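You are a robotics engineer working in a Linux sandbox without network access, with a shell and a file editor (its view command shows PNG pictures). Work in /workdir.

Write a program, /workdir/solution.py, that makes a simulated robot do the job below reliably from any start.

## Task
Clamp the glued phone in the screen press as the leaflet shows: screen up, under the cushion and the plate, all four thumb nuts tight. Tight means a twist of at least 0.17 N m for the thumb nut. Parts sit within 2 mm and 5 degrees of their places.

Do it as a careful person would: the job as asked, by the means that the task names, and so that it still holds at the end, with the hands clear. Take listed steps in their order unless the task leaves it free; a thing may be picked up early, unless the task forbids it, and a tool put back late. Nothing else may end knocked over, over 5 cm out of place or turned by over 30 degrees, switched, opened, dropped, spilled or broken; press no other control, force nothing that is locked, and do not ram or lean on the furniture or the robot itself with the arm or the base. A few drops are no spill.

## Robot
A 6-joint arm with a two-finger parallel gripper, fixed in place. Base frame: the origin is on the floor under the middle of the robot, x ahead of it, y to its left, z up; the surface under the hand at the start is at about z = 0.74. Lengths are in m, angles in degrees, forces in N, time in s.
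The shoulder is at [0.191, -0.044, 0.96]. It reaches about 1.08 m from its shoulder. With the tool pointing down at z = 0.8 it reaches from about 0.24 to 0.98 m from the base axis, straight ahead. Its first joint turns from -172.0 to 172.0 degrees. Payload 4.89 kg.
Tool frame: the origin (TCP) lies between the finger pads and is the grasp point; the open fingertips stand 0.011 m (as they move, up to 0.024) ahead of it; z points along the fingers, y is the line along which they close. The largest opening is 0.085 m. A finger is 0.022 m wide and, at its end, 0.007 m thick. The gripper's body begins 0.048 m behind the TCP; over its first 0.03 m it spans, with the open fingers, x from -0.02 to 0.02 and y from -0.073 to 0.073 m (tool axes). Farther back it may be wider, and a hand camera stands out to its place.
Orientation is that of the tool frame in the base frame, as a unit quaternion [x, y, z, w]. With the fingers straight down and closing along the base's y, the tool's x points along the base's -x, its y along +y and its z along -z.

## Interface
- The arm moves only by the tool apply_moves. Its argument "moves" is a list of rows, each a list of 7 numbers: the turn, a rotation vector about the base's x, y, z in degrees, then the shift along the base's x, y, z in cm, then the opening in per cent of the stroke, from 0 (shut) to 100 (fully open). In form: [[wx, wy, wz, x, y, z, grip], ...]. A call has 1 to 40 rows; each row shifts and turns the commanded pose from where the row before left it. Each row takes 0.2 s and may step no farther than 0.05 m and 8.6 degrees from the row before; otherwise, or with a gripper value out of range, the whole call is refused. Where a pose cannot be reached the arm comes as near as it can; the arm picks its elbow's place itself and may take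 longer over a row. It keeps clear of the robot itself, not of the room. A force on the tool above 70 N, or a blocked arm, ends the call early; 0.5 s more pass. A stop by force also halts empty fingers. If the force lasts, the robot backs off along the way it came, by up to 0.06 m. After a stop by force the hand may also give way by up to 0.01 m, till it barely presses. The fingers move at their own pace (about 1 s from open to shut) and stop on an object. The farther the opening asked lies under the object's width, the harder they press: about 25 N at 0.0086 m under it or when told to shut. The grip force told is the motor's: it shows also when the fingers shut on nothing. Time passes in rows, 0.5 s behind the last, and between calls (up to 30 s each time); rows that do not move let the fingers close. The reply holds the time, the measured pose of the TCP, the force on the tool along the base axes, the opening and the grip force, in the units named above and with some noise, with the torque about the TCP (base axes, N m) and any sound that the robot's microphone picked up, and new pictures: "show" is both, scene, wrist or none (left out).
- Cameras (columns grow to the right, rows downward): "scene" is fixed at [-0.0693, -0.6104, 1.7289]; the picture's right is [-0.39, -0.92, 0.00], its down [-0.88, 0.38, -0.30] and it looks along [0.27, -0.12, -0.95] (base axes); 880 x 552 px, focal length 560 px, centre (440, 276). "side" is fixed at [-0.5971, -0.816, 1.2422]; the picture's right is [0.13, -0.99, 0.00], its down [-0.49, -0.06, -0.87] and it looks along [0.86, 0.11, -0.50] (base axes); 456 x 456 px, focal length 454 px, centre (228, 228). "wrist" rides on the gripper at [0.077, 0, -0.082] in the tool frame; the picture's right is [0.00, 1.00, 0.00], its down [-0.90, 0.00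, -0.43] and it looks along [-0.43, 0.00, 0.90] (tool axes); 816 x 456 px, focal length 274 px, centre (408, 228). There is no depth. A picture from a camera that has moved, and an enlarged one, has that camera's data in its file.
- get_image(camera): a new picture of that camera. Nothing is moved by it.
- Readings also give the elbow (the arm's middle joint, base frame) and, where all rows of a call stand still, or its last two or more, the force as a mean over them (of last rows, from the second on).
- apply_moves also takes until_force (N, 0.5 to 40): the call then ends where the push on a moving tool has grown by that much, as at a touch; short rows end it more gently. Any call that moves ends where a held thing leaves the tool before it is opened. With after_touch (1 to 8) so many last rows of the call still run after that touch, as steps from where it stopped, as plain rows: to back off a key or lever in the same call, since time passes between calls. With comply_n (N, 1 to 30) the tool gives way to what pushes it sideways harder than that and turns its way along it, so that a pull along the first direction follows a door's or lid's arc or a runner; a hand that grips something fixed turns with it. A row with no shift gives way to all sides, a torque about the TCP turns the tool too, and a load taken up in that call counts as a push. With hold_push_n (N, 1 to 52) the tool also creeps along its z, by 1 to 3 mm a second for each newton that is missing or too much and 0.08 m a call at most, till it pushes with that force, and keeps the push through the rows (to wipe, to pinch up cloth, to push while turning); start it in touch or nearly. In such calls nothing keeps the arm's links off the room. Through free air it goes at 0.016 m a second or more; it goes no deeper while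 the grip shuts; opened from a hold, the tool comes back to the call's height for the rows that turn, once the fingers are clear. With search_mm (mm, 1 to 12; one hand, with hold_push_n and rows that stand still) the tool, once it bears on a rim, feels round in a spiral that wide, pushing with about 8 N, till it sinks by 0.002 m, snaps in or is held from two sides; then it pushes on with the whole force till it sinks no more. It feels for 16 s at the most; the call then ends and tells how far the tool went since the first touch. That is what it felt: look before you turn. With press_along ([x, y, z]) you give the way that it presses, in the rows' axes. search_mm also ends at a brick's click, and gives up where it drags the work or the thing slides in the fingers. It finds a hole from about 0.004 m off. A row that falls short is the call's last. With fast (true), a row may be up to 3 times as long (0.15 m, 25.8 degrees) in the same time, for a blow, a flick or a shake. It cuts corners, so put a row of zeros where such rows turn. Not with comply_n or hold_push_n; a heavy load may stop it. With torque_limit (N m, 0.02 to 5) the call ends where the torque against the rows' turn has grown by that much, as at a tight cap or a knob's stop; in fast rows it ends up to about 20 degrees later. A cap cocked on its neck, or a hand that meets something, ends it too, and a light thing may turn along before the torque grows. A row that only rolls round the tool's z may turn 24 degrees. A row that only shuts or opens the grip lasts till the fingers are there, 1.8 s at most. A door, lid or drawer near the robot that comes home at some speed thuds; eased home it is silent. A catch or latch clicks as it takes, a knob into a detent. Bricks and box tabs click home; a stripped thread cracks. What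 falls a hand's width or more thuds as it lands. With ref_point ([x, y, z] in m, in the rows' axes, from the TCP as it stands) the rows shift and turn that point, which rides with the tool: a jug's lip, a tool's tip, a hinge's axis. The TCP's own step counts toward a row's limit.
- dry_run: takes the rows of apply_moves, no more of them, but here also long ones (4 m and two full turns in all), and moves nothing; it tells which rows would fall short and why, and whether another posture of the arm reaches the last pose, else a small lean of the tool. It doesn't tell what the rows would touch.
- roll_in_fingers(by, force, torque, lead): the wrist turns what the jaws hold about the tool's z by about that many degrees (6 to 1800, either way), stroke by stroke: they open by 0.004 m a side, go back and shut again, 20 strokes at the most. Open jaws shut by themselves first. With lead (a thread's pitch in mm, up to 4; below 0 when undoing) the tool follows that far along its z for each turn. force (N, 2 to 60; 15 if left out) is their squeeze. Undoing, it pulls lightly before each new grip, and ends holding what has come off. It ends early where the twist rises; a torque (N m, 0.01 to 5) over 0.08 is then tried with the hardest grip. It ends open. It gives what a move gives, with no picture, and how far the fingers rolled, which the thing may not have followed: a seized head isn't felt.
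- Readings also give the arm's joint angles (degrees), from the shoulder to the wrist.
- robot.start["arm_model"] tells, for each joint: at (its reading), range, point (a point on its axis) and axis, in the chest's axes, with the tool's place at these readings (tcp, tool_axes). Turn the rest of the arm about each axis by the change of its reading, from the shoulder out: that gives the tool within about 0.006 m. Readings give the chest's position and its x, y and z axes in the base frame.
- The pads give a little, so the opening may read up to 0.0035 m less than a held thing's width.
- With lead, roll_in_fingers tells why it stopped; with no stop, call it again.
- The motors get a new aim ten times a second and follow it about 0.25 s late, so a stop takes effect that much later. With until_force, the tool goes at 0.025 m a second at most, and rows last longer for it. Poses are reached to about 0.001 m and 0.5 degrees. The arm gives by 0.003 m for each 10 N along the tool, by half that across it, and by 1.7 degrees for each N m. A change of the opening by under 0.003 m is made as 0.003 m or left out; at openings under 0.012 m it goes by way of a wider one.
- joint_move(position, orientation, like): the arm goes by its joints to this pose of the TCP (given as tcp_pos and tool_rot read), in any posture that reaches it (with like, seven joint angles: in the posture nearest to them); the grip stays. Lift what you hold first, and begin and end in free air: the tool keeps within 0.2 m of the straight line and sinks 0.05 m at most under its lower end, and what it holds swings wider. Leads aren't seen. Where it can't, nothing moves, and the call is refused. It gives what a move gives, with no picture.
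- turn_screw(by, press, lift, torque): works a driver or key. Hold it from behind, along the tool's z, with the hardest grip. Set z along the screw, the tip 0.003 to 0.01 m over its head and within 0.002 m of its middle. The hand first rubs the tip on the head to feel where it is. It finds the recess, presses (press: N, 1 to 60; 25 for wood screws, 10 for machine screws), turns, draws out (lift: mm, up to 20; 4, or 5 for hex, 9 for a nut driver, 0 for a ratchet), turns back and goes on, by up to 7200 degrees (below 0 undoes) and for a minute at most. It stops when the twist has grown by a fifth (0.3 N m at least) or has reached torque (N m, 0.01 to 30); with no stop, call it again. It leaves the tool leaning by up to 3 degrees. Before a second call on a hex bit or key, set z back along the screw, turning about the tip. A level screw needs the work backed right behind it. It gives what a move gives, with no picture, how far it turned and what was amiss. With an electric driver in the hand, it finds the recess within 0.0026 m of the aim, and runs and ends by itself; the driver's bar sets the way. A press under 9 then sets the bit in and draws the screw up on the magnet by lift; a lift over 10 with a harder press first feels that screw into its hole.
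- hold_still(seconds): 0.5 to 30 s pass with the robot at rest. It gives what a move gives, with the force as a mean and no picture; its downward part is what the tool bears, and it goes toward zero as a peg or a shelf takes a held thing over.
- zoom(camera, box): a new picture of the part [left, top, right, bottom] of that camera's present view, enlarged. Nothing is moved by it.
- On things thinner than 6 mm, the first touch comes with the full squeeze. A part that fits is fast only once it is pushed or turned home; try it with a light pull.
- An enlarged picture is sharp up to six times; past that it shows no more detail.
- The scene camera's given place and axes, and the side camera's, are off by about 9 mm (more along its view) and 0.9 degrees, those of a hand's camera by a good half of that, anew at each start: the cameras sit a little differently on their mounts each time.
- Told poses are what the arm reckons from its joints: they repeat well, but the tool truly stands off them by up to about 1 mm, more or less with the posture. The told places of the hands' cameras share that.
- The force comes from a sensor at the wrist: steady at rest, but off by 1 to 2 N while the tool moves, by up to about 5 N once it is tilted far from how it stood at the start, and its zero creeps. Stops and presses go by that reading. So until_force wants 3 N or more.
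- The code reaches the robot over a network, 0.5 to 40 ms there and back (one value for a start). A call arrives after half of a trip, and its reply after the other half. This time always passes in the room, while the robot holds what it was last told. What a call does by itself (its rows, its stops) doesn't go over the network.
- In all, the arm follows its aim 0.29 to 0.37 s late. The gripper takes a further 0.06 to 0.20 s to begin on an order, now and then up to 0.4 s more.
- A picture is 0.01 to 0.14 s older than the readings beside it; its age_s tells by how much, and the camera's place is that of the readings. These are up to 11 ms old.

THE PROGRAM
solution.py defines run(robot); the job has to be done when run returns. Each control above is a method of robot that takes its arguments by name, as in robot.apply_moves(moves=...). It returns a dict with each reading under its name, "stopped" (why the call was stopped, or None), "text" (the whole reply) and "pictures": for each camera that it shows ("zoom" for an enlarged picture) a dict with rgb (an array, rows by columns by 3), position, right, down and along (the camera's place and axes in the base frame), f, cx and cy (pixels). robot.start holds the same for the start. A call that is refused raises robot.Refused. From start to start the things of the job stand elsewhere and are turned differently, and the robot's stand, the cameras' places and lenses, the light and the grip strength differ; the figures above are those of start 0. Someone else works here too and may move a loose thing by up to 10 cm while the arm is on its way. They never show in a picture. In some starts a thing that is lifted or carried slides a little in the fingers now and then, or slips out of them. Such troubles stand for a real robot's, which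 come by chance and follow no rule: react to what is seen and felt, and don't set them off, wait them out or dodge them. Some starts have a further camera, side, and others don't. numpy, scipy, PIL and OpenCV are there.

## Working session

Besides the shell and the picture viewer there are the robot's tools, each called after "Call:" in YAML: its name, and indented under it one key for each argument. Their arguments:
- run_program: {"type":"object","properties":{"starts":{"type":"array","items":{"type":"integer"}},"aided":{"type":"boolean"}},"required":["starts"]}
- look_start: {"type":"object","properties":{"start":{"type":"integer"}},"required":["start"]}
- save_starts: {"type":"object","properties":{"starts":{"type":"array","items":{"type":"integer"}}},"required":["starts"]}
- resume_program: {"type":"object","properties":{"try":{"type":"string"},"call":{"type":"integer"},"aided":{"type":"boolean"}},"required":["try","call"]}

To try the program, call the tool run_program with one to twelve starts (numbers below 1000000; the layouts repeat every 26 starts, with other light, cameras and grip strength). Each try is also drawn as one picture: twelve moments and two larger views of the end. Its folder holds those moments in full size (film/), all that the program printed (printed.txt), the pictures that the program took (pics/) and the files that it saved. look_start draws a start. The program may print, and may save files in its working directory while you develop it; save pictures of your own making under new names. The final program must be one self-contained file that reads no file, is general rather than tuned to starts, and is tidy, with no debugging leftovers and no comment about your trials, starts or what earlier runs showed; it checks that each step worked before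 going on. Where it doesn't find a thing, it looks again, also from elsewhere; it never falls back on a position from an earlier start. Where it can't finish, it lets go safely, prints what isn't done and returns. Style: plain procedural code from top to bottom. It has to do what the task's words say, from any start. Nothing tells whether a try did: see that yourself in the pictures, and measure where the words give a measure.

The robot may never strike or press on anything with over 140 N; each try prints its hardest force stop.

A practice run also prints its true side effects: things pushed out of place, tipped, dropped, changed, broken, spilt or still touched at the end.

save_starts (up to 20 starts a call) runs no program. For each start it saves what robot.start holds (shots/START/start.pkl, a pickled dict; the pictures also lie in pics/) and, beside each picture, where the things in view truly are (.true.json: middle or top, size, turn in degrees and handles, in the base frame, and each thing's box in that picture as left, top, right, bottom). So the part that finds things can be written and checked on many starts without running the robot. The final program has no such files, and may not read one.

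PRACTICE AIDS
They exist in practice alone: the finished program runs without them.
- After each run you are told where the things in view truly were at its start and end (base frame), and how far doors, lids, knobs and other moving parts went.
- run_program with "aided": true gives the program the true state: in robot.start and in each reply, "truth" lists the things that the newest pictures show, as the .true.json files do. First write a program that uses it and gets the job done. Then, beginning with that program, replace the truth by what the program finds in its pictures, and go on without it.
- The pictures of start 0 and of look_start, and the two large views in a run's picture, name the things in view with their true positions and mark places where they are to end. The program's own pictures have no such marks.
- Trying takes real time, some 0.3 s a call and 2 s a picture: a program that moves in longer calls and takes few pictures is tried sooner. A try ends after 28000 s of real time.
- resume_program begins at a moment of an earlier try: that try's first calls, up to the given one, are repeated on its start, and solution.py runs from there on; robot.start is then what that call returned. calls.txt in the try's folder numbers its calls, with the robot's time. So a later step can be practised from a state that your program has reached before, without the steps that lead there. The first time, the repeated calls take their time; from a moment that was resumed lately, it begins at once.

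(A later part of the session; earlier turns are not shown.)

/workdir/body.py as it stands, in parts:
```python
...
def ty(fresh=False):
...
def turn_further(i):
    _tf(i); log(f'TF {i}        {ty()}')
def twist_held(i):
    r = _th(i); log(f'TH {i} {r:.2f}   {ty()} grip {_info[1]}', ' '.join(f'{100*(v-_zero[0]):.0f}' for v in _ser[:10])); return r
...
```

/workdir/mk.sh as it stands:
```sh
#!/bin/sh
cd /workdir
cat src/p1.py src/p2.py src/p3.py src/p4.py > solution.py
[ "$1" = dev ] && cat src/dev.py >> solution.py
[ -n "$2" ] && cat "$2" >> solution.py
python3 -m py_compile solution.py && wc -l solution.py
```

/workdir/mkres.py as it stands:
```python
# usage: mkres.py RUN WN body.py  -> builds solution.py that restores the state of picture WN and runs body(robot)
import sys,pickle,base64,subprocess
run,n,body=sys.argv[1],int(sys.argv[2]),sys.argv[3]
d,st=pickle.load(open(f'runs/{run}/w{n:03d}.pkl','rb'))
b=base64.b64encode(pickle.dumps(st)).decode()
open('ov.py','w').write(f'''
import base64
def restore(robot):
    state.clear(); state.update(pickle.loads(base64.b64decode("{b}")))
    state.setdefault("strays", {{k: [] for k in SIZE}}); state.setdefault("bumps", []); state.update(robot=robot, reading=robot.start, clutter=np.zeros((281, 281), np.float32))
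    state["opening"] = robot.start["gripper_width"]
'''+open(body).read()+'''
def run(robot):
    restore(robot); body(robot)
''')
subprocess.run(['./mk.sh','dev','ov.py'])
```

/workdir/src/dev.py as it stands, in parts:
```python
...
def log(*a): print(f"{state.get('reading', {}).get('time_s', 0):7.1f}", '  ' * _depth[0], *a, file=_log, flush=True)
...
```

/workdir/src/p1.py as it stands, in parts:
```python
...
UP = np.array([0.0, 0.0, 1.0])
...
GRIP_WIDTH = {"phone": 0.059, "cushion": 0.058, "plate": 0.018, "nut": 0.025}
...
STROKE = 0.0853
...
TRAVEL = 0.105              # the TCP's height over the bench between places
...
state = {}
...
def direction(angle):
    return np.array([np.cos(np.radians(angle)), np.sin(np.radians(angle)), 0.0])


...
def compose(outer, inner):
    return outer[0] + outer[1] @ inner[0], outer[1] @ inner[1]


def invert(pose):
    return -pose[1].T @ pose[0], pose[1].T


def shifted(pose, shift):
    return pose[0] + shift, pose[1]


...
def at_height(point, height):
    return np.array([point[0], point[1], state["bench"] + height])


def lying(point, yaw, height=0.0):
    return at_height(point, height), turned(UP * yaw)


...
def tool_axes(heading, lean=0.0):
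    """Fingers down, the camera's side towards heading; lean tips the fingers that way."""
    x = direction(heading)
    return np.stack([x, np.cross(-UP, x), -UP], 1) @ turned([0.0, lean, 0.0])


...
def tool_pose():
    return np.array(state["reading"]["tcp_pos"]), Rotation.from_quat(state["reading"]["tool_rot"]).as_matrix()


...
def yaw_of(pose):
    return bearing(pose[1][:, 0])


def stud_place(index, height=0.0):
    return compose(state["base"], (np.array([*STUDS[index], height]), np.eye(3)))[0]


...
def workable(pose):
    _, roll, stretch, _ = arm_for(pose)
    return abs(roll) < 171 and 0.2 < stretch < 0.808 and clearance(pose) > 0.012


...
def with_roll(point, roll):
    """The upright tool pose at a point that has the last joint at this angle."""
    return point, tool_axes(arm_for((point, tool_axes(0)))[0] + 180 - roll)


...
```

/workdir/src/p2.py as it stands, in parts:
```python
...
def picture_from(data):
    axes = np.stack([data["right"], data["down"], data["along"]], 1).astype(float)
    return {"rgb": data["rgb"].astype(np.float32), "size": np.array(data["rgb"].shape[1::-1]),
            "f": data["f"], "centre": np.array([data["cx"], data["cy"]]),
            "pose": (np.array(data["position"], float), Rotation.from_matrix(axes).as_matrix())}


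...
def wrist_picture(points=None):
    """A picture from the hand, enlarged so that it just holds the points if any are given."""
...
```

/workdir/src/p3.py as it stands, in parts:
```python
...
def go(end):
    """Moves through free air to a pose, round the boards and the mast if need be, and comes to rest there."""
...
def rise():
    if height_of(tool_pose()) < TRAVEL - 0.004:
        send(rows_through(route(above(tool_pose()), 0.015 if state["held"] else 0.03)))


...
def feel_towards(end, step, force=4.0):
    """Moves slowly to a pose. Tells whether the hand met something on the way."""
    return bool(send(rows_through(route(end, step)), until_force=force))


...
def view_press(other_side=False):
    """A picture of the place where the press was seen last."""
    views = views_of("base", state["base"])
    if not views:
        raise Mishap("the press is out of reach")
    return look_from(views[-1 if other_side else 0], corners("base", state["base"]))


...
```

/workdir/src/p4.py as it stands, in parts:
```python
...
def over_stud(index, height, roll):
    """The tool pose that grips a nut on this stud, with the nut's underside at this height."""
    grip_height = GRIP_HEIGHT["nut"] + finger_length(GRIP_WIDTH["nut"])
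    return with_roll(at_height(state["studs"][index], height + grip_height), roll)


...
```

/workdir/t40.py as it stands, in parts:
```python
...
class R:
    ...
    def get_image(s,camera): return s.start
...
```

```bash
cd /workdir && grep -E "TW|TF|TH|AUDIT|watch" runs/043_start102/log.txt | cut -c1-130; python3 mkres.py 042_start156 60 body.py
```

```text
  594.0  TW 0 30 HIT [   19    25   110   -55] lim 0.10 rolled 0 grip 37.1 T -0.09
  604.8  TW 1 30 HIT [   19    38   110   -55] lim 0.17 rolled 20 grip 36.8 T -0.09
  614.8  TW 2 30 HIT [   19    38   112   -55] lim 0.14 rolled 2 grip 36.9 T -0.08
  625.1  TW 3 30 -   [   19    38   112   -25] lim 0.15 rolled 30 grip 36.5 T 0.05
  635.0  TW 0 60 HIT [   19    38   112   -25] lim 0.13 rolled 0 grip 36.8 T -0.11
  645.0  TW 1 60 HIT [   19    41   112   -25] lim 0.14 rolled 4 grip 36.9 T -0.11
  654.6  TW 2 60 HIT [   19    41   116   -25] lim 0.15 rolled 4 grip 36.7 T -0.08
  666.8  TW 3 60 HIT [   19    41   116    34] lim 0.16 rolled 60 grip 37.4 T 0.0
  686.1  TF 0        [   50    42   116    34]
  701.7  TF 1        [   60    72   116    34]
  719.7  TF 2        [   81    83   146    34]
  738.2  TF 3        [   78    79   147    64]
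  758.6  TH 0 0.31   [   78    77   146    58] grip 37.4 12 1 -6 5 -7 -1 21 23 31 9
  776.2  TH 1 0.17   [   77    98   147    44] grip 37.4 6 5 7 6 11 2 -1 17 3 9
  794.0  TH 2 0.08   [   73   101   174    36] grip 37.4 3 2 2 5 3 4 8 2 3 8
  811.4  TH 3 0.04   [   73    97   177    63] grip 37.4 -5 4 4 0 1 1 4 1 2 2
  822.3  TW 2 30 HIT [   72    90   179    62] lim 0.21 rolled 5 grip 36.9 T -0.09
  832.0  TW 3 30 HIT [   72    80   180    64] lim 0.13 rolled 2 grip 37.3 T -0.06
  852.3  TF 2        [   73    68   210    64]
  871.2  TF 3        [   68    68   209    93]
  889.6  TH 0 0.25   [   75    69   209    83] grip 37.3 -13 -13 5 9 15 25 17 16 13 9
  906.9  TH 1 0.04   [   74    97   209    79] grip 37.3 4 2 1 1 3 4 1 3 2 -3
  924.9  TH 2 0.18   [   72    77   231    77] grip 37.3 7 8 4 12 15 18 15 6 14 16
  943.1  TH 3 0.24   [   70    74   231    90] grip 37.3 8 -8 -2 13 15 18 17 23 19 24
  953.4  TW 1 30 -   [   69    99   231    89] lim 0.13 rolled 30 grip 36.7 T 0.07
  964.6  TW 1 30 HIT [   69   123   231    89] lim 0.12 rolled 25 grip 36.4 T 0.0
  982.9  TF 1        [   67   126   230    88]
 1000.0  TH 0 0.23   [   69   116   230    87] grip 36.4 -3 -4 8 15 22 18 23 9 3 -4
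 1018.7  TH 1 0.10   [   69   124   230    86] grip 36.4 3 5 3 -1 5 5 1 0 -2 10
 1037.6  TH 2 0.12   [   68   117   235    84] grip 36.4 8 10 4 1 -2 -2 -2 8 11 12
 1055.4  TH 3 0.19   [   67   109   235    90] grip 36.4 19 8 2 6 -1 -2 7 19 16 16
 1066.1  TW 1 30 -   [   67   125   235    90] lim 0.15 rolled 30 grip 36.5 T 0.07
 1076.1  TW 2 30 HIT [   67   122   237    90] lim 0.09 rolled 2 grip 36.6 T -0.01
 1086.5  TW 1 60 HIT [   66   123   237    89] lim 0.13 rolled 9 grip 37.6 T 0.01
 1096.0  TW 2 60 HIT [   66   121   239    89] lim 0.09 rolled 1 grip 36.8 T 0.05
 1113.8  TF 1        [   64   126   236    85]
 1131.5  TF 2        [   63   121   268    85]
 1148.7  TH 0 0.21   [   67   120   267    84] grip 36.8 11 17 17 21 20 20 8 16 8 4
 1165.7  TH 1 0.31   [   66   127   268    84] grip 36.8 3 3 2 3 2 -1 13 23 31 24
 1184.5  TH 2 0.21   [   64   123   268    84] grip 36.8 17 21 12 0 2 -10 -10 -5 12 13
 1202.3  TH 3 0.27   [   63   121   268    89] grip 36.8 11 3 1 0 -1 -7 9 17 16 27
 1211.9  watch      [   62   119   268    89]
 1220.4  watch      [   61   117   268    88]
 1220.4  AUDIT
 1236.5  TH 0 0.17   [   67   115   267    87] grip 36.8 16 17 12 15 17 13 13 10 12 6
 1253.5  TH 1 0.29   [   65   127   267    87] grip 36.8 5 0 4 -2 5 5 5 14 24 29
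 1270.6  TH 2 0.22   [   64   124   268    86] grip 36.8 22 14 10 6 3 -3 -10 -5 6 16
 1287.6  TH 3 0.22   [   64   123   268    90] grip 36.8 17 22 11 5 -1 -4 -7 5 16 18
 1297.1  watch      [   64   123   268    90]
 1305.7  watch      [   64   123   268    90]
 1314.2  watch      [   64   123   268    90]
 1314.2  AUDIT
 1331.5  TH 0 0.25   [   68   123   268    89] grip 36.8 1 14 20 21 17 14 25 9 11 6
 1349.1  TH 1 0.25   [   68   127   268    89] grip 36.8 3 8 15 5 4 2 -1 9 25 24
 1368.8  TH 2 0.23   [   67   124   269    88] grip 36.8 23 21 14 12 -4 0 -3 -8 7 18
 1386.0  TH 3 0.17   [   67   123   269    93] grip 36.8 16 15 17 10 4 1 2 -4 -8 7
 1395.5  watch      [   67   122   269    92]
1796 solution.py
```

Call:
resume_program:
  try: "042_start156"
  call: 369
  aided: true

```text
start 156: the program ran to its end; ended at 1400 s after 530 calls; force stops 0; side effects: none; picture: runs/044_start156/film.png
truly, at the start (base frame, m): press base middle [0.237, -0.769, 0.767], turned 128.0 degrees; glued phone middle [-0.11, -0.728, 0.745], turned -29.0 degrees; press cushion middle [0.06, -0.854, 0.744], turned 14.0 degrees; press plate middle [0.345, -0.649, 0.756], turned 150.0 degrees; thumb nut middle [0.515, -0.644, 0.747], turned -112.0 degrees; thumb nut middle [0.378, -0.523, 0.747], turned -102.0 degrees; thumb nut middle [0.195, -0.878, 0.747], turned 98.0 degrees; thumb nut middle [0.071, -0.646, 0.747], turned 103.0 degrees
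truly, at the end (base frame, m): press base middle [0.241, -0.765, 0.767], turned 124.0 degrees; glued phone middle [0.242, -0.765, 0.762], turned -56.0 degrees; press cushion middle [0.241, -0.765, 0.771], turned -56.0 degrees; press plate middle [0.241, -0.766, 0.792], turned 124.0 degrees; thumb nut middle [0.164, -0.731, 0.791], turned 47.0 degrees; thumb nut middle [0.318, -0.8, 0.791], turned -47.0 degrees; thumb nut middle [0.246, -0.849, 0.791], turned -106.0 degrees; thumb nut middle [0.237, -0.681, 0.791], turned -151.0 degrees; leaflet middle [0.35, -1.002, 0.873], turned -135.0 degrees
passed
```

```bash
cd /workdir; grep -E "TW|TF|TH|AUDIT|watch" runs/044_start156/log.txt | cut -c1-110
```

```text
  738.7  TW 0 30 HIT [  -96   -94    20    20] lim 0.13 rolled 1 grip 25.0 T -0.06
  749.5  TW 1 30 HIT [  -96   -69    20    20] lim 0.16 rolled 25 grip 24.8 T -0.08
  759.5  TW 2 30 HIT [  -96   -69    29    20] lim 0.15 rolled 10 grip 25.1 T -0.14
  770.3  TW 3 30 HIT [  -96   -69    29    39] lim 0.14 rolled 19 grip 24.6 T -0.07
  787.6  TF 0        [  -65   -68    29    39]
  803.2  TF 1        [  -56   -37    29    39]
  818.8  TF 2        [  -55   -37    59    39]
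  834.4  TF 3        [  -55   -37    59    69]
  851.6  TH 0 0.28   [  -54   -37    60    69] grip 24.6 16 28 23 12 15 11 8 5 -1 3
  868.6  TH 1 0.11   [  -55   -10    60    62] grip 24.6 10 10 8 4 9 11 4 1 8 7
  886.2  TH 2 0.10   [  -55    -9    83    57] grip 24.6 7 3 3 -2 5 5 9 10 9 5
  903.5  TH 3 0.06   [  -56   -10    83    78] grip 24.6 3 -4 4 6 1 6 2 4 3 3
  913.9  TW 1 30 HIT [  -56     0    83    77] lim 0.12 rolled 9 grip 24.4 T -0.03
  923.6  TW 2 30 HIT [  -57    -1    87    77] lim 0.09 rolled 1 grip 25.1 T -0.02
  933.3  TW 3 30 HIT [  -58    -1    87    78] lim 0.18 rolled 7 grip 24.7 T -0.08
  953.7  TF 1        [  -58    29    87    77]
  969.9  TF 2        [  -61    27   117    75]
  985.7  TF 3        [  -65    26   115   105]
 1003.6  TH 0 0.14   [  -62    24   116   105] grip 24.7 6 8 3 1 1 -3 -2 5 9 14
 1020.7  TH 1 0.10   [  -63    40   116   105] grip 24.7 5 7 8 10 8 7 9 4 7 -2
 1037.9  TH 2 0.16   [  -64    40   120   105] grip 24.7 10 16 16 12 10 5 10 -1 -3 2
 1055.2  TH 3 0.23   [  -64    40   120   106] grip 24.7 23 13 12 5 7 -2 -1 -9 7 8
 1065.1  TW 0 30 HIT [  -64    40   120   106] lim 0.09 rolled 0 grip 25.0 T -0.03
 1075.6  TW 1 30 HIT [  -64    42   120   106] lim 0.18 rolled 11 grip 24.8 T -0.11
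 1085.7  TW 2 30 HIT [  -65    41   121   106] lim 0.18 rolled 3 grip 25.4 T -0.04
 1105.9  TF 0        [  -35    41   121   105]
 1121.2  TF 1        [  -36    46   121   105]
 1137.4  TF 2        [  -40    45   151   103]
 1155.0  TH 0 0.22   [  -39    46   152   104] grip 25.4 5 -2 -5 -10 -5 5 6 22 13 5
 1173.3  TH 1 0.20   [  -40    46   151   104] grip 25.4 6 7 20 16 10 13 8 4 -5 -2
 1191.2  TH 2 0.21   [  -41    46   151   103] grip 25.4 21 14 15 11 1 -1 -5 -6 -1 6
 1208.3  TH 3 0.18   [  -42    45   151   105] grip 25.4 15 10 17 9 6 3 1 4 11 18
 1217.8  watch      [  -42    45   151   105]
 1226.3  watch      [  -42    45   151   105]
 1226.3  AUDIT
 1242.5  TH 0 0.16   [  -43    45   151   105] grip 25.4 1 -1 -3 -2 4 13 16 6 5 5
 1259.9  TH 1 0.20   [  -44    47   150   104] grip 25.4 7 9 20 15 10 7 6 9 -3 -13
 1277.9  TH 2 0.19   [  -45    47   151   104] grip 25.4 15 19 12 8 3 0 -5 1 -4 8
 1295.0  TH 3 0.22   [  -46    47   151   105] grip 25.4 17 10 6 12 -1 2 3 -3 10 22
 1304.6  watch      [  -46    47   151   105]
 1313.1  watch      [  -46    47   151   105]
 1321.6  watch      [  -46    47   151   105]
 1321.6  AUDIT
 1338.2  TH 0 0.17   [  -46    46   151   105] grip 25.4 -3 -2 1 4 17 17 12 16 1 9
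 1355.8  TH 1 0.23   [  -46    48   151   105] grip 25.4 6 9 23 22 11 12 8 4 1 -4
 1373.4  TH 2 0.22   [  -47    47   151   104] grip 25.4 18 22 7 4 4 3 -2 -4 -6 10
 1390.6  TH 3 0.19   [  -47    47   151   106] grip 25.4 19 17 14 12 6 7 -2 -7 -2 7
 1400.1  watch      [  -47    47   151   106]
```

```bash
cd /workdir && ./mk.sh && python3 - <<'EOF'
import ast,re
s=open('solution.py').read(); t=ast.parse(s)
print('long lines',[i+1 for i,l in enumerate(s.splitlines()) if len(l)>120])
names=[n.name for n in t.body if isinstance(n,(ast.FunctionDef,ast.ClassDef))]
for n in t.body:
    if isinstance(n,ast.Assign):
        for x in ast.walk(n.targets[0]):
            if isinstance(x,ast.Name): names.append(x.id)
used=[x.id for x in ast.walk(t) if isinstance(x,ast.Name) and isinstance(x.ctx,ast.Load)]
print('unused',[n for n in names if n not in used]); print('dups',{n for n in names if names.count(n)>1})
for f in t.body:
    if isinstance(f,ast.FunctionDef):
        st={x.id for x in ast.walk(f) if isinstance(x,ast.Name) and isinstance(x.ctx,ast.Store)}|{a.arg for a in f.args.args}
        ld={x.id for x in ast.walk(f) if isinstance(x,ast.Name) and isinstance(x.ctx,ast.Load)}
        if st-ld-{'_'}: print(f.name, st-ld)
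print([l for l in s.splitlines() if re.search(r'open\(|truth|pickle|imwrite|trial|debug|TODO|print\(',l)])
print(sorted(set(re.findall(r'state\["(\w+)"\]',s))))
EOF
cp solution.py final_0610.py
```

```text
1682 solution.py
long lines []
unused []
dups set()
['        values = solve(lambda trial: np.concatenate(misfits(trial)), values,', 'def footprint(kind, pose, margin):', '                0.25 * clutter_at(footprint(kind, place, 0.045 if kind == "nut" else 0.025)).sum())', '    options, points = [], footprint(kind, pose, 0.01)', '            print(f"Putting a part down failed: {trouble}.")', '            print(f"Mishap: {trouble}.")', '        print(f"Giving up: {trouble}.")', '        print(f"The hand couldn\'t be lifted away: {trouble}.")', '    print("Not done: " + ", ".join(left) + "." if left else "The phone is clamped and all four nuts are tight.")']
['base', 'bench', 'boards', 'bumps', 'chest', 'clutter', 'done', 'heights', 'held', 'hub', 'lens', 'middle', 'mount', 'mount_error', 'opening', 'outline', 'reading', 'robot', 'rolls', 'scene_error', 'seen', 'strays', 'studs']
```

Call:
run_program:
  starts: [310,311,312,313,314,315,316,317,318,319,320,321]

```text
start 310: the program ran to its end; ended at 868 s after 507 calls; force stops 0; side effects: none; picture: runs/045_start310/film.png
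truly, at the start (base frame, m): press base middle [0.138, -0.774, 0.767], turned -135.0 degrees; glued phone middle [-0.044, -0.744, 0.745], turned -120.0 degrees; press cushion middle [0.02, -0.878, 0.744], turned -38.0 degrees; press plate middle [0.253, -0.543, 0.756], turned -71.0 degrees; thumb nut middle [0.23, -0.851, 0.747], turned 0.0 degrees; thumb nut middle [0.484, -0.648, 0.747], turned 57.0 degrees; thumb nut middle [0.363, -0.672, 0.747], turned 72.0 degrees; thumb nut middle [0.081, -0.685, 0.747], turned 125.0 degrees
truly, at the end (base frame, m): press base middle [0.137, -0.772, 0.767], turned -136.0 degrees; glued phone middle [0.137, -0.771, 0.762], turned -136.0 degrees; press cushion middle [0.137, -0.772, 0.771], turned 44.0 degrees; press plate middle [0.137, -0.772, 0.792], turned -135.0 degrees; thumb nut middle [0.116, -0.853, 0.791], turned 142.0 degrees; thumb nut middle [0.158, -0.69, 0.791], turned -166.0 degrees; thumb nut middle [0.219, -0.753, 0.791], turned -59.0 degrees; thumb nut middle [0.055, -0.79, 0.791], turned -47.0 degrees; leaflet middle [0.37, -1.011, 0.873], turned -125.0 degrees
Mishap: the nut slipped out of the fingers.
The phone is clamped and all four nuts are tight.

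start 311: the program ran to its end; ended at 904 s after 537 calls; force stops 0; side effects: none; picture: runs/045_start311/film.png
truly, at the start (base frame, m): press base middle [0.614, 0.392, 0.767], turned -90.0 degrees; glued phone middle [0.457, 0.188, 0.745], turned 161.0 degrees; press cushion middle [0.692, 0.211, 0.744], turned -45.0 degrees; press plate middle [0.53, 0.65, 0.756], turned -128.0 degrees; thumb nut middle [0.724, 0.573, 0.747], turned -138.0 degrees; thumb nut middle [0.729, 0.347, 0.747], turned -33.0 degrees; thumb nut middle [0.477, 0.498, 0.747], turned -93.0 degrees; thumb nut middle [0.668, 0.57, 0.747], turned -133.0 degrees
truly, at the end (base frame, m): press base middle [0.614, 0.392, 0.767], turned -90.0 degrees; glued phone middle [0.614, 0.392, 0.762], turned 90.0 degrees; press cushion middle [0.614, 0.392, 0.771], turned -90.0 degrees; press plate middle [0.613, 0.393, 0.792], turned -90.0 degrees; thumb nut middle [0.57, 0.464, 0.791], turned 146.0 degrees; thumb nut middle [0.658, 0.464, 0.792], turned -146.0 degrees; thumb nut middle [0.57, 0.32, 0.791], turned 136.0 degrees; thumb nut middle [0.658, 0.32, 0.792], turned -100.0 degrees; leaflet middle [0.937, 0.335, 0.873], turned -85.0 degrees
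The phone is clamped and all four nuts are tight.

start 312: the program ran to its end; ended at 994 s after 628 calls; force stops 0; side effects: none; picture: runs/045_start312/film.png
truly, at the start (base frame, m): press base middle [0.237, -0.769, 0.767], turned 128.0 degrees; glued phone middle [-0.11, -0.728, 0.745], turned -29.0 degrees; press cushion middle [0.06, -0.854, 0.744], turned 14.0 degrees; press plate middle [0.345, -0.649, 0.756], turned 150.0 degrees; thumb nut middle [0.514, -0.644, 0.747], turned -112.0 degrees; thumb nut middle [0.378, -0.523, 0.747], turned -102.0 degrees; thumb nut middle [0.195, -0.878, 0.747], turned 98.0 degrees; thumb nut middle [0.07, -0.646, 0.747], turned 103.0 degrees; new keypad middle [0.451, -0.437, 0.757], turned -135.0 degrees; small parts mat middle [0.481, -0.467, 0.746], turned -135.0 degrees; new screen middle [0.511, -0.496, 0.756], turned -135.0 degrees
truly, at the end (base frame, m): press base middle [0.238, -0.767, 0.767], turned 127.0 degrees; glued phone middle [0.238, -0.768, 0.762], turned -54.0 degrees; press cushion middle [0.238, -0.768, 0.771], turned -53.0 degrees; press plate middle [0.238, -0.767, 0.792], turned 127.0 degrees; thumb nut middle [0.23, -0.683, 0.791], turned -75.0 degrees; thumb nut middle [0.246, -0.851, 0.791], turned -41.0 degrees; thumb nut middle [0.16, -0.736, 0.791], turned 179.0 degrees; thumb nut middle [0.316, -0.799, 0.791], turned 166.0 degrees; leaflet middle [0.349, -1.002, 0.873], turned -135.0 degrees
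The phone is clamped and all four nuts are tight.

start 313: the program ran to its end; ended at 761 s after 440 calls; force stops 0; side effects: none; picture: runs/045_start313/film.png
truly, at the start (base frame, m): press base middle [0.111, -0.688, 0.767], turned 65.0 degrees; glued phone middle [-0.06, -0.835, 0.745], turned -102.0 degrees; press cushion middle [0.095, -0.94, 0.744], turned -154.0 degrees; press plate middle [0.221, -0.475, 0.756], turned 173.0 degrees; thumb nut middle [0.181, -0.821, 0.747], turned 16.0 degrees; thumb nut middle [0.341, -0.713, 0.747], turned -130.0 degrees; thumb nut middle [0.27, -0.819, 0.747], turned 62.0 degrees; thumb nut middle [0.312, -0.852, 0.747], turned 48.0 degrees
truly, at the end (base frame, m): press base middle [0.111, -0.689, 0.767], turned 65.0 degrees; glued phone middle [0.111, -0.689, 0.762], turned -115.0 degrees; press cushion middle [0.111, -0.689, 0.771], turned -115.0 degrees; press plate middle [0.112, -0.69, 0.792], turned -115.0 degrees; thumb nut middle [0.121, -0.772, 0.792], turned -28.0 degrees; thumb nut middle [0.041, -0.735, 0.792], turned 140.0 degrees; thumb nut middle [0.182, -0.642, 0.792], turned -27.0 degrees; thumb nut middle [0.102, -0.605, 0.792], turned -42.0 degrees; leaflet middle [0.361, -1.043, 0.873], turned -139.0 degrees
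The phone is clamped and all four nuts are tight.

start 314: the program ran to its end; ended at 845 s after 499 calls; force stops 0; side effects: none; picture: runs/045_start314/film.png
truly, at the start (base frame, m): press base middle [0.608, -0.401, 0.767], turned -1.0 degrees; glued phone middle [0.502, -0.664, 0.745], turned -113.0 degrees; press cushion middle [0.657, -0.59, 0.744], turned 114.0 degrees; press plate middle [0.633, -0.217, 0.756], turned -74.0 degrees; thumb nut middle [0.75, -0.562, 0.747], turned -49.0 degrees; thumb nut middle [0.467, -0.461, 0.747], turned -85.0 degrees; thumb nut middle [0.781, -0.312, 0.747], turned 113.0 degrees; thumb nut middle [0.756, -0.109, 0.747], turned -31.0 degrees; new keypad middle [0.578, -0.04, 0.757], turned -90.0 degrees; new screen middle [0.662, -0.04, 0.756], turned -90.0 degrees; small parts mat middle [0.62, -0.04, 0.746], turned -90.0 degrees; worn keypad middle [0.594, 0.12, 0.77], turned -90.0 degrees; front shell middle [0.62, 0.12, 0.77], turned -90.0 degrees; cracked screen middle [0.646, 0.12, 0.769], turned -90.0 degrees
truly, at the end (base frame, m): press base middle [0.608, -0.4, 0.767], turned -2.0 degrees; glued phone middle [0.608, -0.4, 0.762], turned 178.0 degrees; press cushion middle [0.608, -0.4, 0.771], turned 178.0 degrees; press plate middle [0.608, -0.4, 0.792], turned -1.0 degrees; thumb nut middle [0.681, -0.359, 0.791], turned -4.0 degrees; thumb nut middle [0.535, -0.442, 0.791], turned -14.0 degrees; thumb nut middle [0.679, -0.447, 0.791], turned 155.0 degrees; thumb nut middle [0.537, -0.354, 0.791], turned -15.0 degrees; new keypad middle [0.578, -0.04, 0.757], turned -90.0 degrees; small parts mat middle [0.62, -0.04, 0.746], turned -90.0 degrees; new screen middle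 [0.662, -0.04, 0.756], turned -90.0 degrees
Mishap: the cushion is no longer where it was seen.
The phone is clamped and all four nuts are tight.

start 315: the program ran to its end; ended at 846 s after 501 calls; force stops 0; side effects: none; picture: runs/045_start315/film.png
truly, at the start (base frame, m): press base middle [0.459, -0.523, 0.767], turned -35.0 degrees; glued phone middle [0.468, -0.725, 0.745], turned -168.0 degrees; press cushion middle [0.712, -0.612, 0.744], turned 133.0 degrees; press plate middle [0.56, -0.235, 0.756], turned -175.0 degrees; thumb nut middle [0.765, -0.51, 0.747], turned -58.0 degrees; thumb nut middle [0.786, -0.269, 0.747], turned 159.0 degrees; thumb nut middle [0.701, -0.381, 0.747], turned -100.0 degrees; thumb nut middle [0.553, -0.39, 0.747], turned 112.0 degrees
truly, at the end (base frame, m): press base middle [0.459, -0.523, 0.767], turned -35.0 degrees; glued phone middle [0.459, -0.524, 0.762], turned 145.0 degrees; press cushion middle [0.459, -0.524, 0.771], turned 145.0 degrees; press plate middle [0.459, -0.524, 0.792], turned 145.0 degrees; thumb nut middle [0.492, -0.601, 0.791], turned -25.0 degrees; thumb nut middle [0.543, -0.529, 0.791], turned -166.0 degrees; thumb nut middle [0.374, -0.518, 0.791], turned -59.0 degrees; thumb nut middle [0.425, -0.446, 0.791], turned 170.0 degrees
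Mishap: the nut is no longer where it was seen.
The phone is clamped and all four nuts are tight.

start 316: the program ran to its end; ended at 898 s after 510 calls; force stops 0; side effects: none; picture: runs/045_start316/film.png
truly, at the start (base frame, m): press base middle [0.683, 0.057, 0.767], turned -142.0 degrees; glued phone middle [0.83, 0.262, 0.745], turned -105.0 degrees; press cushion middle [1.004, -0.041, 0.744], turned 175.0 degrees; press plate middle [0.59, 0.271, 0.756], turned -149.0 degrees; thumb nut middle [0.718, 0.562, 0.747], turned 152.0 degrees; thumb nut middle [0.884, 0.127, 0.747], turned 96.0 degrees; thumb nut middle [0.709, 0.391, 0.747], turned 174.0 degrees; thumb nut middle [0.919, 0.026, 0.747], turned -132.0 degrees; new keypad middle [0.437, 0.451, 0.757], turned -45.0 degrees
truly, at the end (base frame, m): press base middle [0.683, 0.057, 0.767], turned -142.0 degrees; glued phone middle [0.683, 0.057, 0.762], turned -142.0 degrees; press cushion middle [0.683, 0.058, 0.771], turned -142.0 degrees; press plate middle [0.683, 0.058, 0.792], turned -142.0 degrees; thumb nut middle [0.599, 0.048, 0.791], turned 170.0 degrees; thumb nut middle [0.767, 0.067, 0.791], turned 140.0 degrees; thumb nut middle [0.653, -0.022, 0.791], turned -145.0 degrees; thumb nut middle [0.712, 0.136, 0.791], turned -51.0 degrees
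Mishap: the phone is no longer where it was seen.
The phone is clamped and all four nuts are tight.

start 317: the program ran to its end; ended at 897 s after 530 calls; force stops 0; side effects: none; picture: runs/045_start317/film.png
truly, at the start (base frame, m): press base middle [0.648, -0.489, 0.767], turned -24.0 degrees; glued phone middle [0.56, -0.72, 0.745], turned -77.0 degrees; press cushion middle [0.7, -0.658, 0.744], turned -180.0 degrees; press plate middle [0.561, -0.277, 0.756], turned 15.0 degrees; thumb nut middle [0.661, -0.14, 0.747], turned -95.0 degrees; thumb nut middle [0.606, -0.167, 0.747], turned -165.0 degrees; thumb nut middle [0.463, -0.523, 0.747], turned 87.0 degrees; thumb nut middle [0.827, -0.288, 0.747], turned -63.0 degrees
truly, at the end (base frame, m): press base middle [0.648, -0.489, 0.767], turned -24.0 degrees; glued phone middle [0.648, -0.489, 0.762], turned 156.0 degrees; press cushion middle [0.648, -0.49, 0.771], turned 156.0 degrees; press plate middle [0.648, -0.489, 0.792], turned -24.0 degrees; thumb nut middle [0.732, -0.478, 0.791], turned -25.0 degrees; thumb nut middle [0.564, -0.5, 0.791], turned -126.0 degrees; thumb nut middle [0.696, -0.558, 0.791], turned 157.0 degrees; thumb nut middle [0.6, -0.42, 0.791], turned 24.0 degrees; leaflet middle [0.937, -0.6, 0.873], turned -86.0 degrees
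The phone is clamped and all four nuts are tight.

start 318: the program ran to its end; ended at 821 s after 467 calls; force stops 0; side effects: none; picture: runs/045_start318/film.png
truly, at the start (base frame, m): press base middle [0.435, -0.476, 0.767], turned -42.0 degrees; glued phone middle [0.449, -0.673, 0.745], turned -150.0 degrees; press cushion middle [0.684, -0.634, 0.744], turned 101.0 degrees; press plate middle [0.546, -0.222, 0.756], turned -44.0 degrees; thumb nut middle [0.653, -0.438, 0.747], turned 128.0 degrees; thumb nut middle [0.592, -0.525, 0.747], turned -71.0 degrees; thumb nut middle [0.697, -0.316, 0.747], turned -144.0 degrees; thumb nut middle [0.688, -0.263, 0.747], turned 121.0 degrees
truly, at the end (base frame, m): press base middle [0.436, -0.476, 0.767], turned -42.0 degrees; glued phone middle [0.436, -0.475, 0.762], turned 138.0 degrees; press cushion middle [0.436, -0.476, 0.771], turned 138.0 degrees; press plate middle [0.436, -0.476, 0.792], turned -42.0 degrees; thumb nut middle [0.518, -0.491, 0.791], turned -148.0 degrees; thumb nut middle [0.459, -0.557, 0.791], turned -4.0 degrees; thumb nut middle [0.353, -0.46, 0.791], turned -73.0 degrees; thumb nut middle [0.412, -0.395, 0.791], turned 175.0 degrees
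Mishap: the phone is no longer where it was seen.
The phone is clamped and all four nuts are tight.

start 319: the program ran to its end; ended at 1265 s after 821 calls; force stops 0; side effects: none; picture: runs/045_start319/film.png
truly, at the start (base frame, m): press base middle [0.611, -0.456, 0.767], turned -171.0 degrees; glued phone middle [0.429, -0.667, 0.745], turned -2.0 degrees; press cushion middle [0.666, -0.624, 0.744], turned -93.0 degrees; press plate middle [0.593, -0.231, 0.756], turned 31.0 degrees; thumb nut middle [0.846, -0.172, 0.747], turned 178.0 degrees; thumb nut middle [0.763, -0.395, 0.747], turned 168.0 degrees; thumb nut middle [0.731, -0.145, 0.747], turned -63.0 degrees; thumb nut middle [0.44, -0.446, 0.747], turned 57.0 degrees; new keypad middle [0.578, -0.04, 0.757], turned -90.0 degrees; new screen middle [0.662, -0.04, 0.756], turned -90.0 degrees; small parts mat middle [0.62, -0.04, 0.746], turned -90.0 degrees
truly, at the end (base frame, m): press base middle [0.611, -0.456, 0.767], turned -171.0 degrees; glued phone middle [0.612, -0.457, 0.762], turned 9.0 degrees; press cushion middle [0.611, -0.457, 0.771], turned -171.0 degrees; press plate middle [0.61, -0.455, 0.792], turned 9.0 degrees; thumb nut middle [0.689, -0.488, 0.791], turned -180.0 degrees; thumb nut middle [0.547, -0.511, 0.791], turned -81.0 degrees; thumb nut middle [0.533, -0.425, 0.791], turned 25.0 degrees; thumb nut middle [0.675, -0.401, 0.791], turned 16.0 degrees; leaflet middle [0.919, -0.485, 0.873], turned -84.0 degrees; new keypad middle [0.578, -0.04, 0.757], turned -90.0 degrees; small parts mat middle [0.62, -0.04, 0.746], turned -90.0 degrees; new screen middle [0.662, -0.04, 0.756], turned -90.0 degrees
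Mishap: the nut slipped out of the fingers.
Mishap: the nut slipped out of the fingers.
The phone is clamped and all four nuts are tight.

start 320: the program ran to its end; ended at 1039 s after 580 calls; force stops 0; side effects: none; picture: runs/045_start320/film.png
truly, at the start (base frame, m): press base middle [0.346, -0.739, 0.767], turned -58.0 degrees; glued phone middle [-0.08, -0.809, 0.745], turned 11.0 degrees; press cushion middle [0.097, -0.867, 0.744], turned -59.0 degrees; press plate middle [0.114, -0.648, 0.756], turned -173.0 degrees; thumb nut middle [0.218, -0.767, 0.747], turned -126.0 degrees; thumb nut middle [0.446, -0.601, 0.747], turned 131.0 degrees; thumb nut middle [0.273, -0.89, 0.747], turned 144.0 degrees; thumb nut middle [0.188, -0.854, 0.747], turned 43.0 degrees; new keypad middle [0.451, -0.437, 0.757], turned -135.0 degrees; small parts mat middle [0.481, -0.467, 0.746], turned -135.0 degrees; new screen middle [0.511, -0.496, 0.756], turned -135.0 degrees
truly, at the end (base frame, m): press base middle [0.346, -0.739, 0.767], turned -58.0 degrees; glued phone middle [0.345, -0.739, 0.762], turned -59.0 degrees; press cushion middle [0.346, -0.74, 0.771], turned -59.0 degrees; press plate middle [0.346, -0.74, 0.792], turned 121.0 degrees; thumb nut middle [0.271, -0.701, 0.791], turned -33.0 degrees; thumb nut middle [0.346, -0.824, 0.791], turned -136.0 degrees; thumb nut middle [0.421, -0.777, 0.791], turned 110.0 degrees; thumb nut middle [0.346, -0.655, 0.791], turned 141.0 degrees; leaflet middle [0.388, -1.027, 0.873], turned -137.0 degrees; new screen middle [0.511, -0.496, 0.756], turned -135.0 degrees; small parts mat middle [0.481, -0.467, 0.746], turned -135.0 degrees; new keypad middle [0.451, -0.437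, 0.757], turned -135.0 degrees
Mishap: the nut slipped out of the fingers.
Mishap: the nut slipped out of the fingers.
Mishap: the nut slipped out of the fingers.
The phone is clamped and all four nuts are tight.

start 321: the program ran to its end; ended at 898 s after 517 calls; force stops 0; side effects: none; picture: runs/045_start321/film.png
truly, at the start (base frame, m): press base middle [0.771, 0.062, 0.767], turned -45.0 degrees; glued phone middle [0.869, -0.202, 0.745], turned 112.0 degrees; press cushion middle [0.908, 0.133, 0.744], turned -172.0 degrees; press plate middle [0.573, 0.268, 0.756], turned -47.0 degrees; thumb nut middle [0.647, 0.442, 0.747], turned 46.0 degrees; thumb nut middle [0.787, 0.284, 0.747], turned 33.0 degrees; thumb nut middle [0.651, -0.03, 0.747], turned 176.0 degrees; thumb nut middle [0.582, -0.026, 0.747], turned 180.0 degrees
truly, at the end (base frame, m): press base middle [0.771, 0.062, 0.767], turned -45.0 degrees; glued phone middle [0.771, 0.063, 0.762], turned 135.0 degrees; press cushion middle [0.77, 0.062, 0.771], turned 135.0 degrees; press plate middle [0.771, 0.062, 0.792], turned -45.0 degrees; thumb nut middle [0.689, 0.082, 0.791], turned 155.0 degrees; thumb nut middle [0.853, 0.042, 0.791], turned 175.0 degrees; thumb nut middle [0.751, 0.144, 0.791], turned -11.0 degrees; thumb nut middle [0.79, -0.02, 0.791], turned -52.0 degrees; leaflet middle [1.018, 0.308, 0.873], turned -48.0 degrees
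Mishap: the nut is no longer where it was seen.
The phone is clamped and all four nuts are tight.
```

```bash
cd /workdir; ls runs/045_start313 runs/045_start313/film; ls runs/045_start313/pics | tail -5; tail -5 runs/045_start313/calls.txt; grep -l "0.792\], turned [-0-9.]* degrees; thumb nut" -r runs/*/printed.txt | head
```

```text
runs/045_start313:
calls.txt
film
film.png
pics
printed.txt
solution.py

runs/045_start313/film:
00_0s.png
01_27s.png
02_67s.png
03_92s.png
04_140s.png
05_178s.png
06_251s.png
07_316s.png
08_442s.png
09_548s.png
10_717s.png
11_761s.png
436_zoom.png
454_zoom.json
454_zoom.png
471_zoom.json
471_zoom.png
436 755.8 s apply_moves
437 756.8 s apply_moves
438 758.2 s apply_moves
439 759.2 s apply_moves
440 760.9 s apply_moves
```

View /workdir/runs/045_start313/film.png

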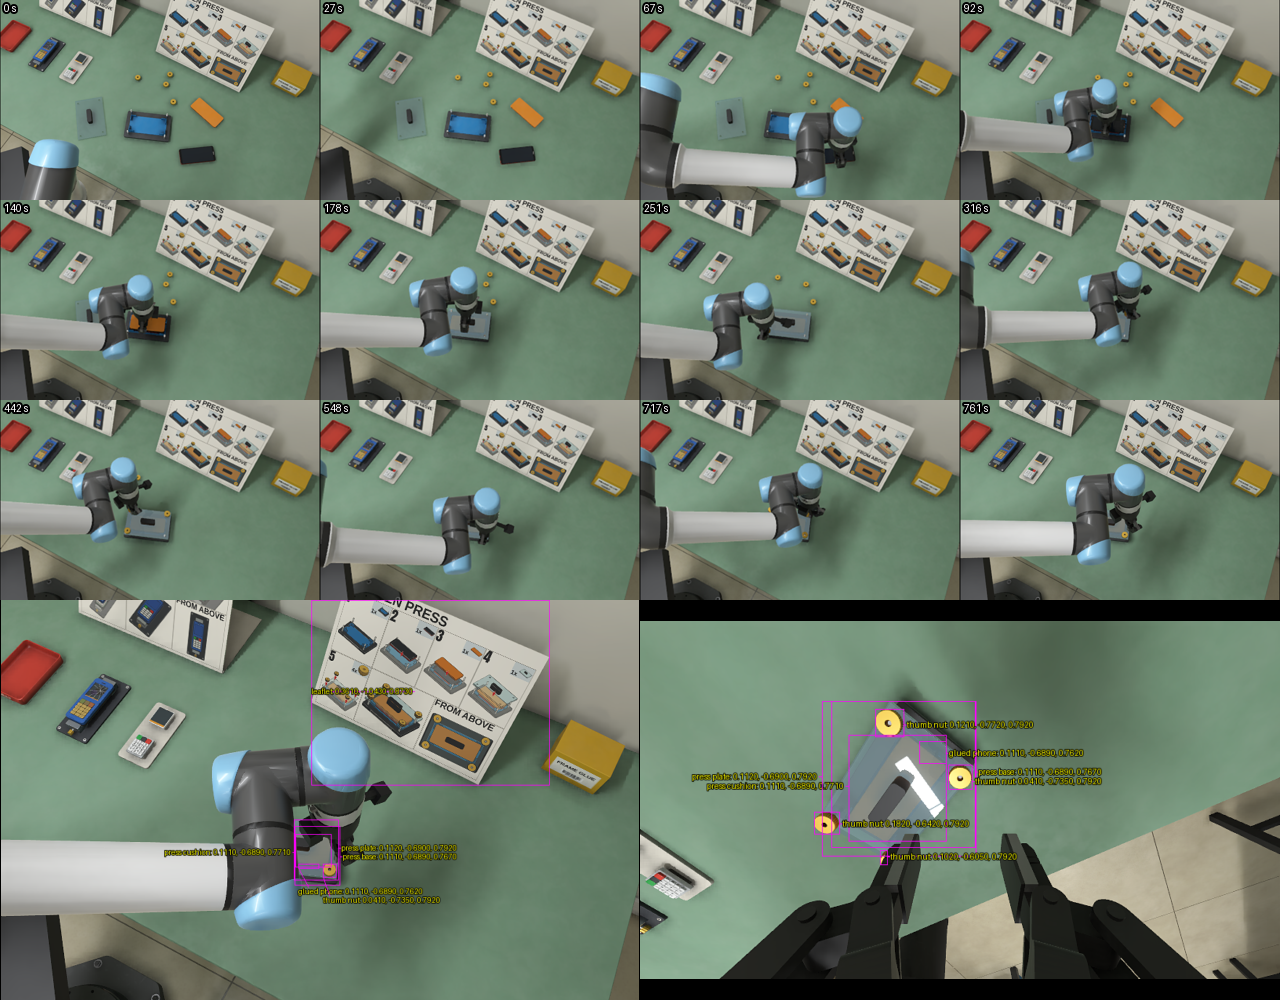

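```bash
cd /workdir && ls runs/042_start157/*.pkl | tail -1; cat xlib4.py > body.py; cat >> body.py <<'EOF'
def items():
    t = state['robot'].get_image(camera='wrist')['truth']
    return t if isinstance(t, list) else t.get('things', t)
def dump():
    for it in items():
        if 'press' in it['name'] or 'nut' in it['name'] or 'phone' in it['name']:
            log('TRUE', {k: v for k, v in it.items() if k != 'box'})
def reach_nut(index, roll):
    rise(); state["opening"] = GRIP_WIDTH["nut"] + 0.014
    go(with_roll(stud_place(index, TRAVEL), roll))
    tool = over_stud(index, state["heights"][index], roll)
    go(shifted(tool, 0.02 * UP)); feel_towards(tool, 0.003); return True
def body(robot):
    dump()
    b = [it for it in items() if it['name'] == 'press base'][0]
    state['base'] = lying(b['centre'], b['yaw']); state['studs'] = [stud_place(i) for i in range(4)]
    state['mount'] = compose(invert(tool_pose()), picture_from(robot.get_image(camera='wrist')['pictures']['wrist'])['pose'])
    state['mount_error'] = np.zeros(6)
    log('bench', state['bench'])
    for k in range(4):
        h = yaw_of(state['base']) + 90 * k
        tool = (at_height(state['base'][0] + (0.15, 0.12)[k % 2] * direction(h), 0.06), tool_axes(h, -45))
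        if workable(tool) and workable(shifted(tool, 0.07 * UP)):
            state['opening'] = STROKE
            go((at_height(tool_pose()[0], 0.14), tool_pose()[1])); go(shifted(tool, 0.08 * UP)); go(tool)
            cs = [stud_place(i, z) for i in range(4) for z in (0.01, 0.06)]
            near = [c for c in cs if (c - state['base'][0]) @ direction(h) > 0]
            wrist_picture(near); log('SIDE', k, _n[0])
            go(shifted(tool, 0.08 * UP))
    go(with_roll(at_height(state['base'][0], 0.14), 0)); ty(True)
    for i in range(4): twist_held(i)
    for i in range(4): twist_held(i)
    rise(); view_press(); dump()
    for _ in range(2):
        for i in range(4): turn_further(i)
        for i in range(4): twist_held(i)
        rise(); view_press(); dump()
EOF
N=$(ls runs/042_start157/*.pkl | tail -1 | grep -o 'w[0-9]*' | tr -d w | sed 's/^0*//'); python3 mkres.py 042_start157 $N body.py
```

```text
runs/042_start157/w072.pkl
1826 solution.py
```

Call:
resume_program:
  try: "045_start313"
  call: 440
  aided: true

```text
start 313: the program ran to its end; ended at 1205 s after 352 calls; force stops 0; side effects: none; picture: runs/046_start313/film.png
truly, at the start (base frame, m): press base middle [0.111, -0.688, 0.767], turned 65.0 degrees; glued phone middle [-0.06, -0.835, 0.745], turned -102.0 degrees; press cushion middle [0.095, -0.94, 0.744], turned -154.0 degrees; press plate middle [0.221, -0.475, 0.756], turned 173.0 degrees; thumb nut middle [0.181, -0.821, 0.747], turned 16.0 degrees; thumb nut middle [0.341, -0.713, 0.747], turned -130.0 degrees; thumb nut middle [0.27, -0.819, 0.747], turned 62.0 degrees; thumb nut middle [0.312, -0.852, 0.747], turned 48.0 degrees
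truly, at the end (base frame, m): press base middle [0.111, -0.689, 0.767], turned 65.0 degrees; glued phone middle [0.111, -0.689, 0.762], turned -116.0 degrees; press cushion middle [0.111, -0.689, 0.771], turned -115.0 degrees; press plate middle [0.111, -0.689, 0.792], turned -115.0 degrees; thumb nut middle [0.12, -0.772, 0.791], turned -92.0 degrees; thumb nut middle [0.041, -0.735, 0.791], turned 74.0 degrees; thumb nut middle [0.182, -0.642, 0.791], turned -91.0 degrees; thumb nut middle [0.102, -0.605, 0.792], turned -79.0 degrees; leaflet middle [0.361, -1.043, 0.873], turned -139.0 degrees; new keypad middle [0.451, -0.437, 0.757], turned -135.0 degrees; small parts mat middle [0.481, -0.466, 0.746], turned -135.0 degrees
```

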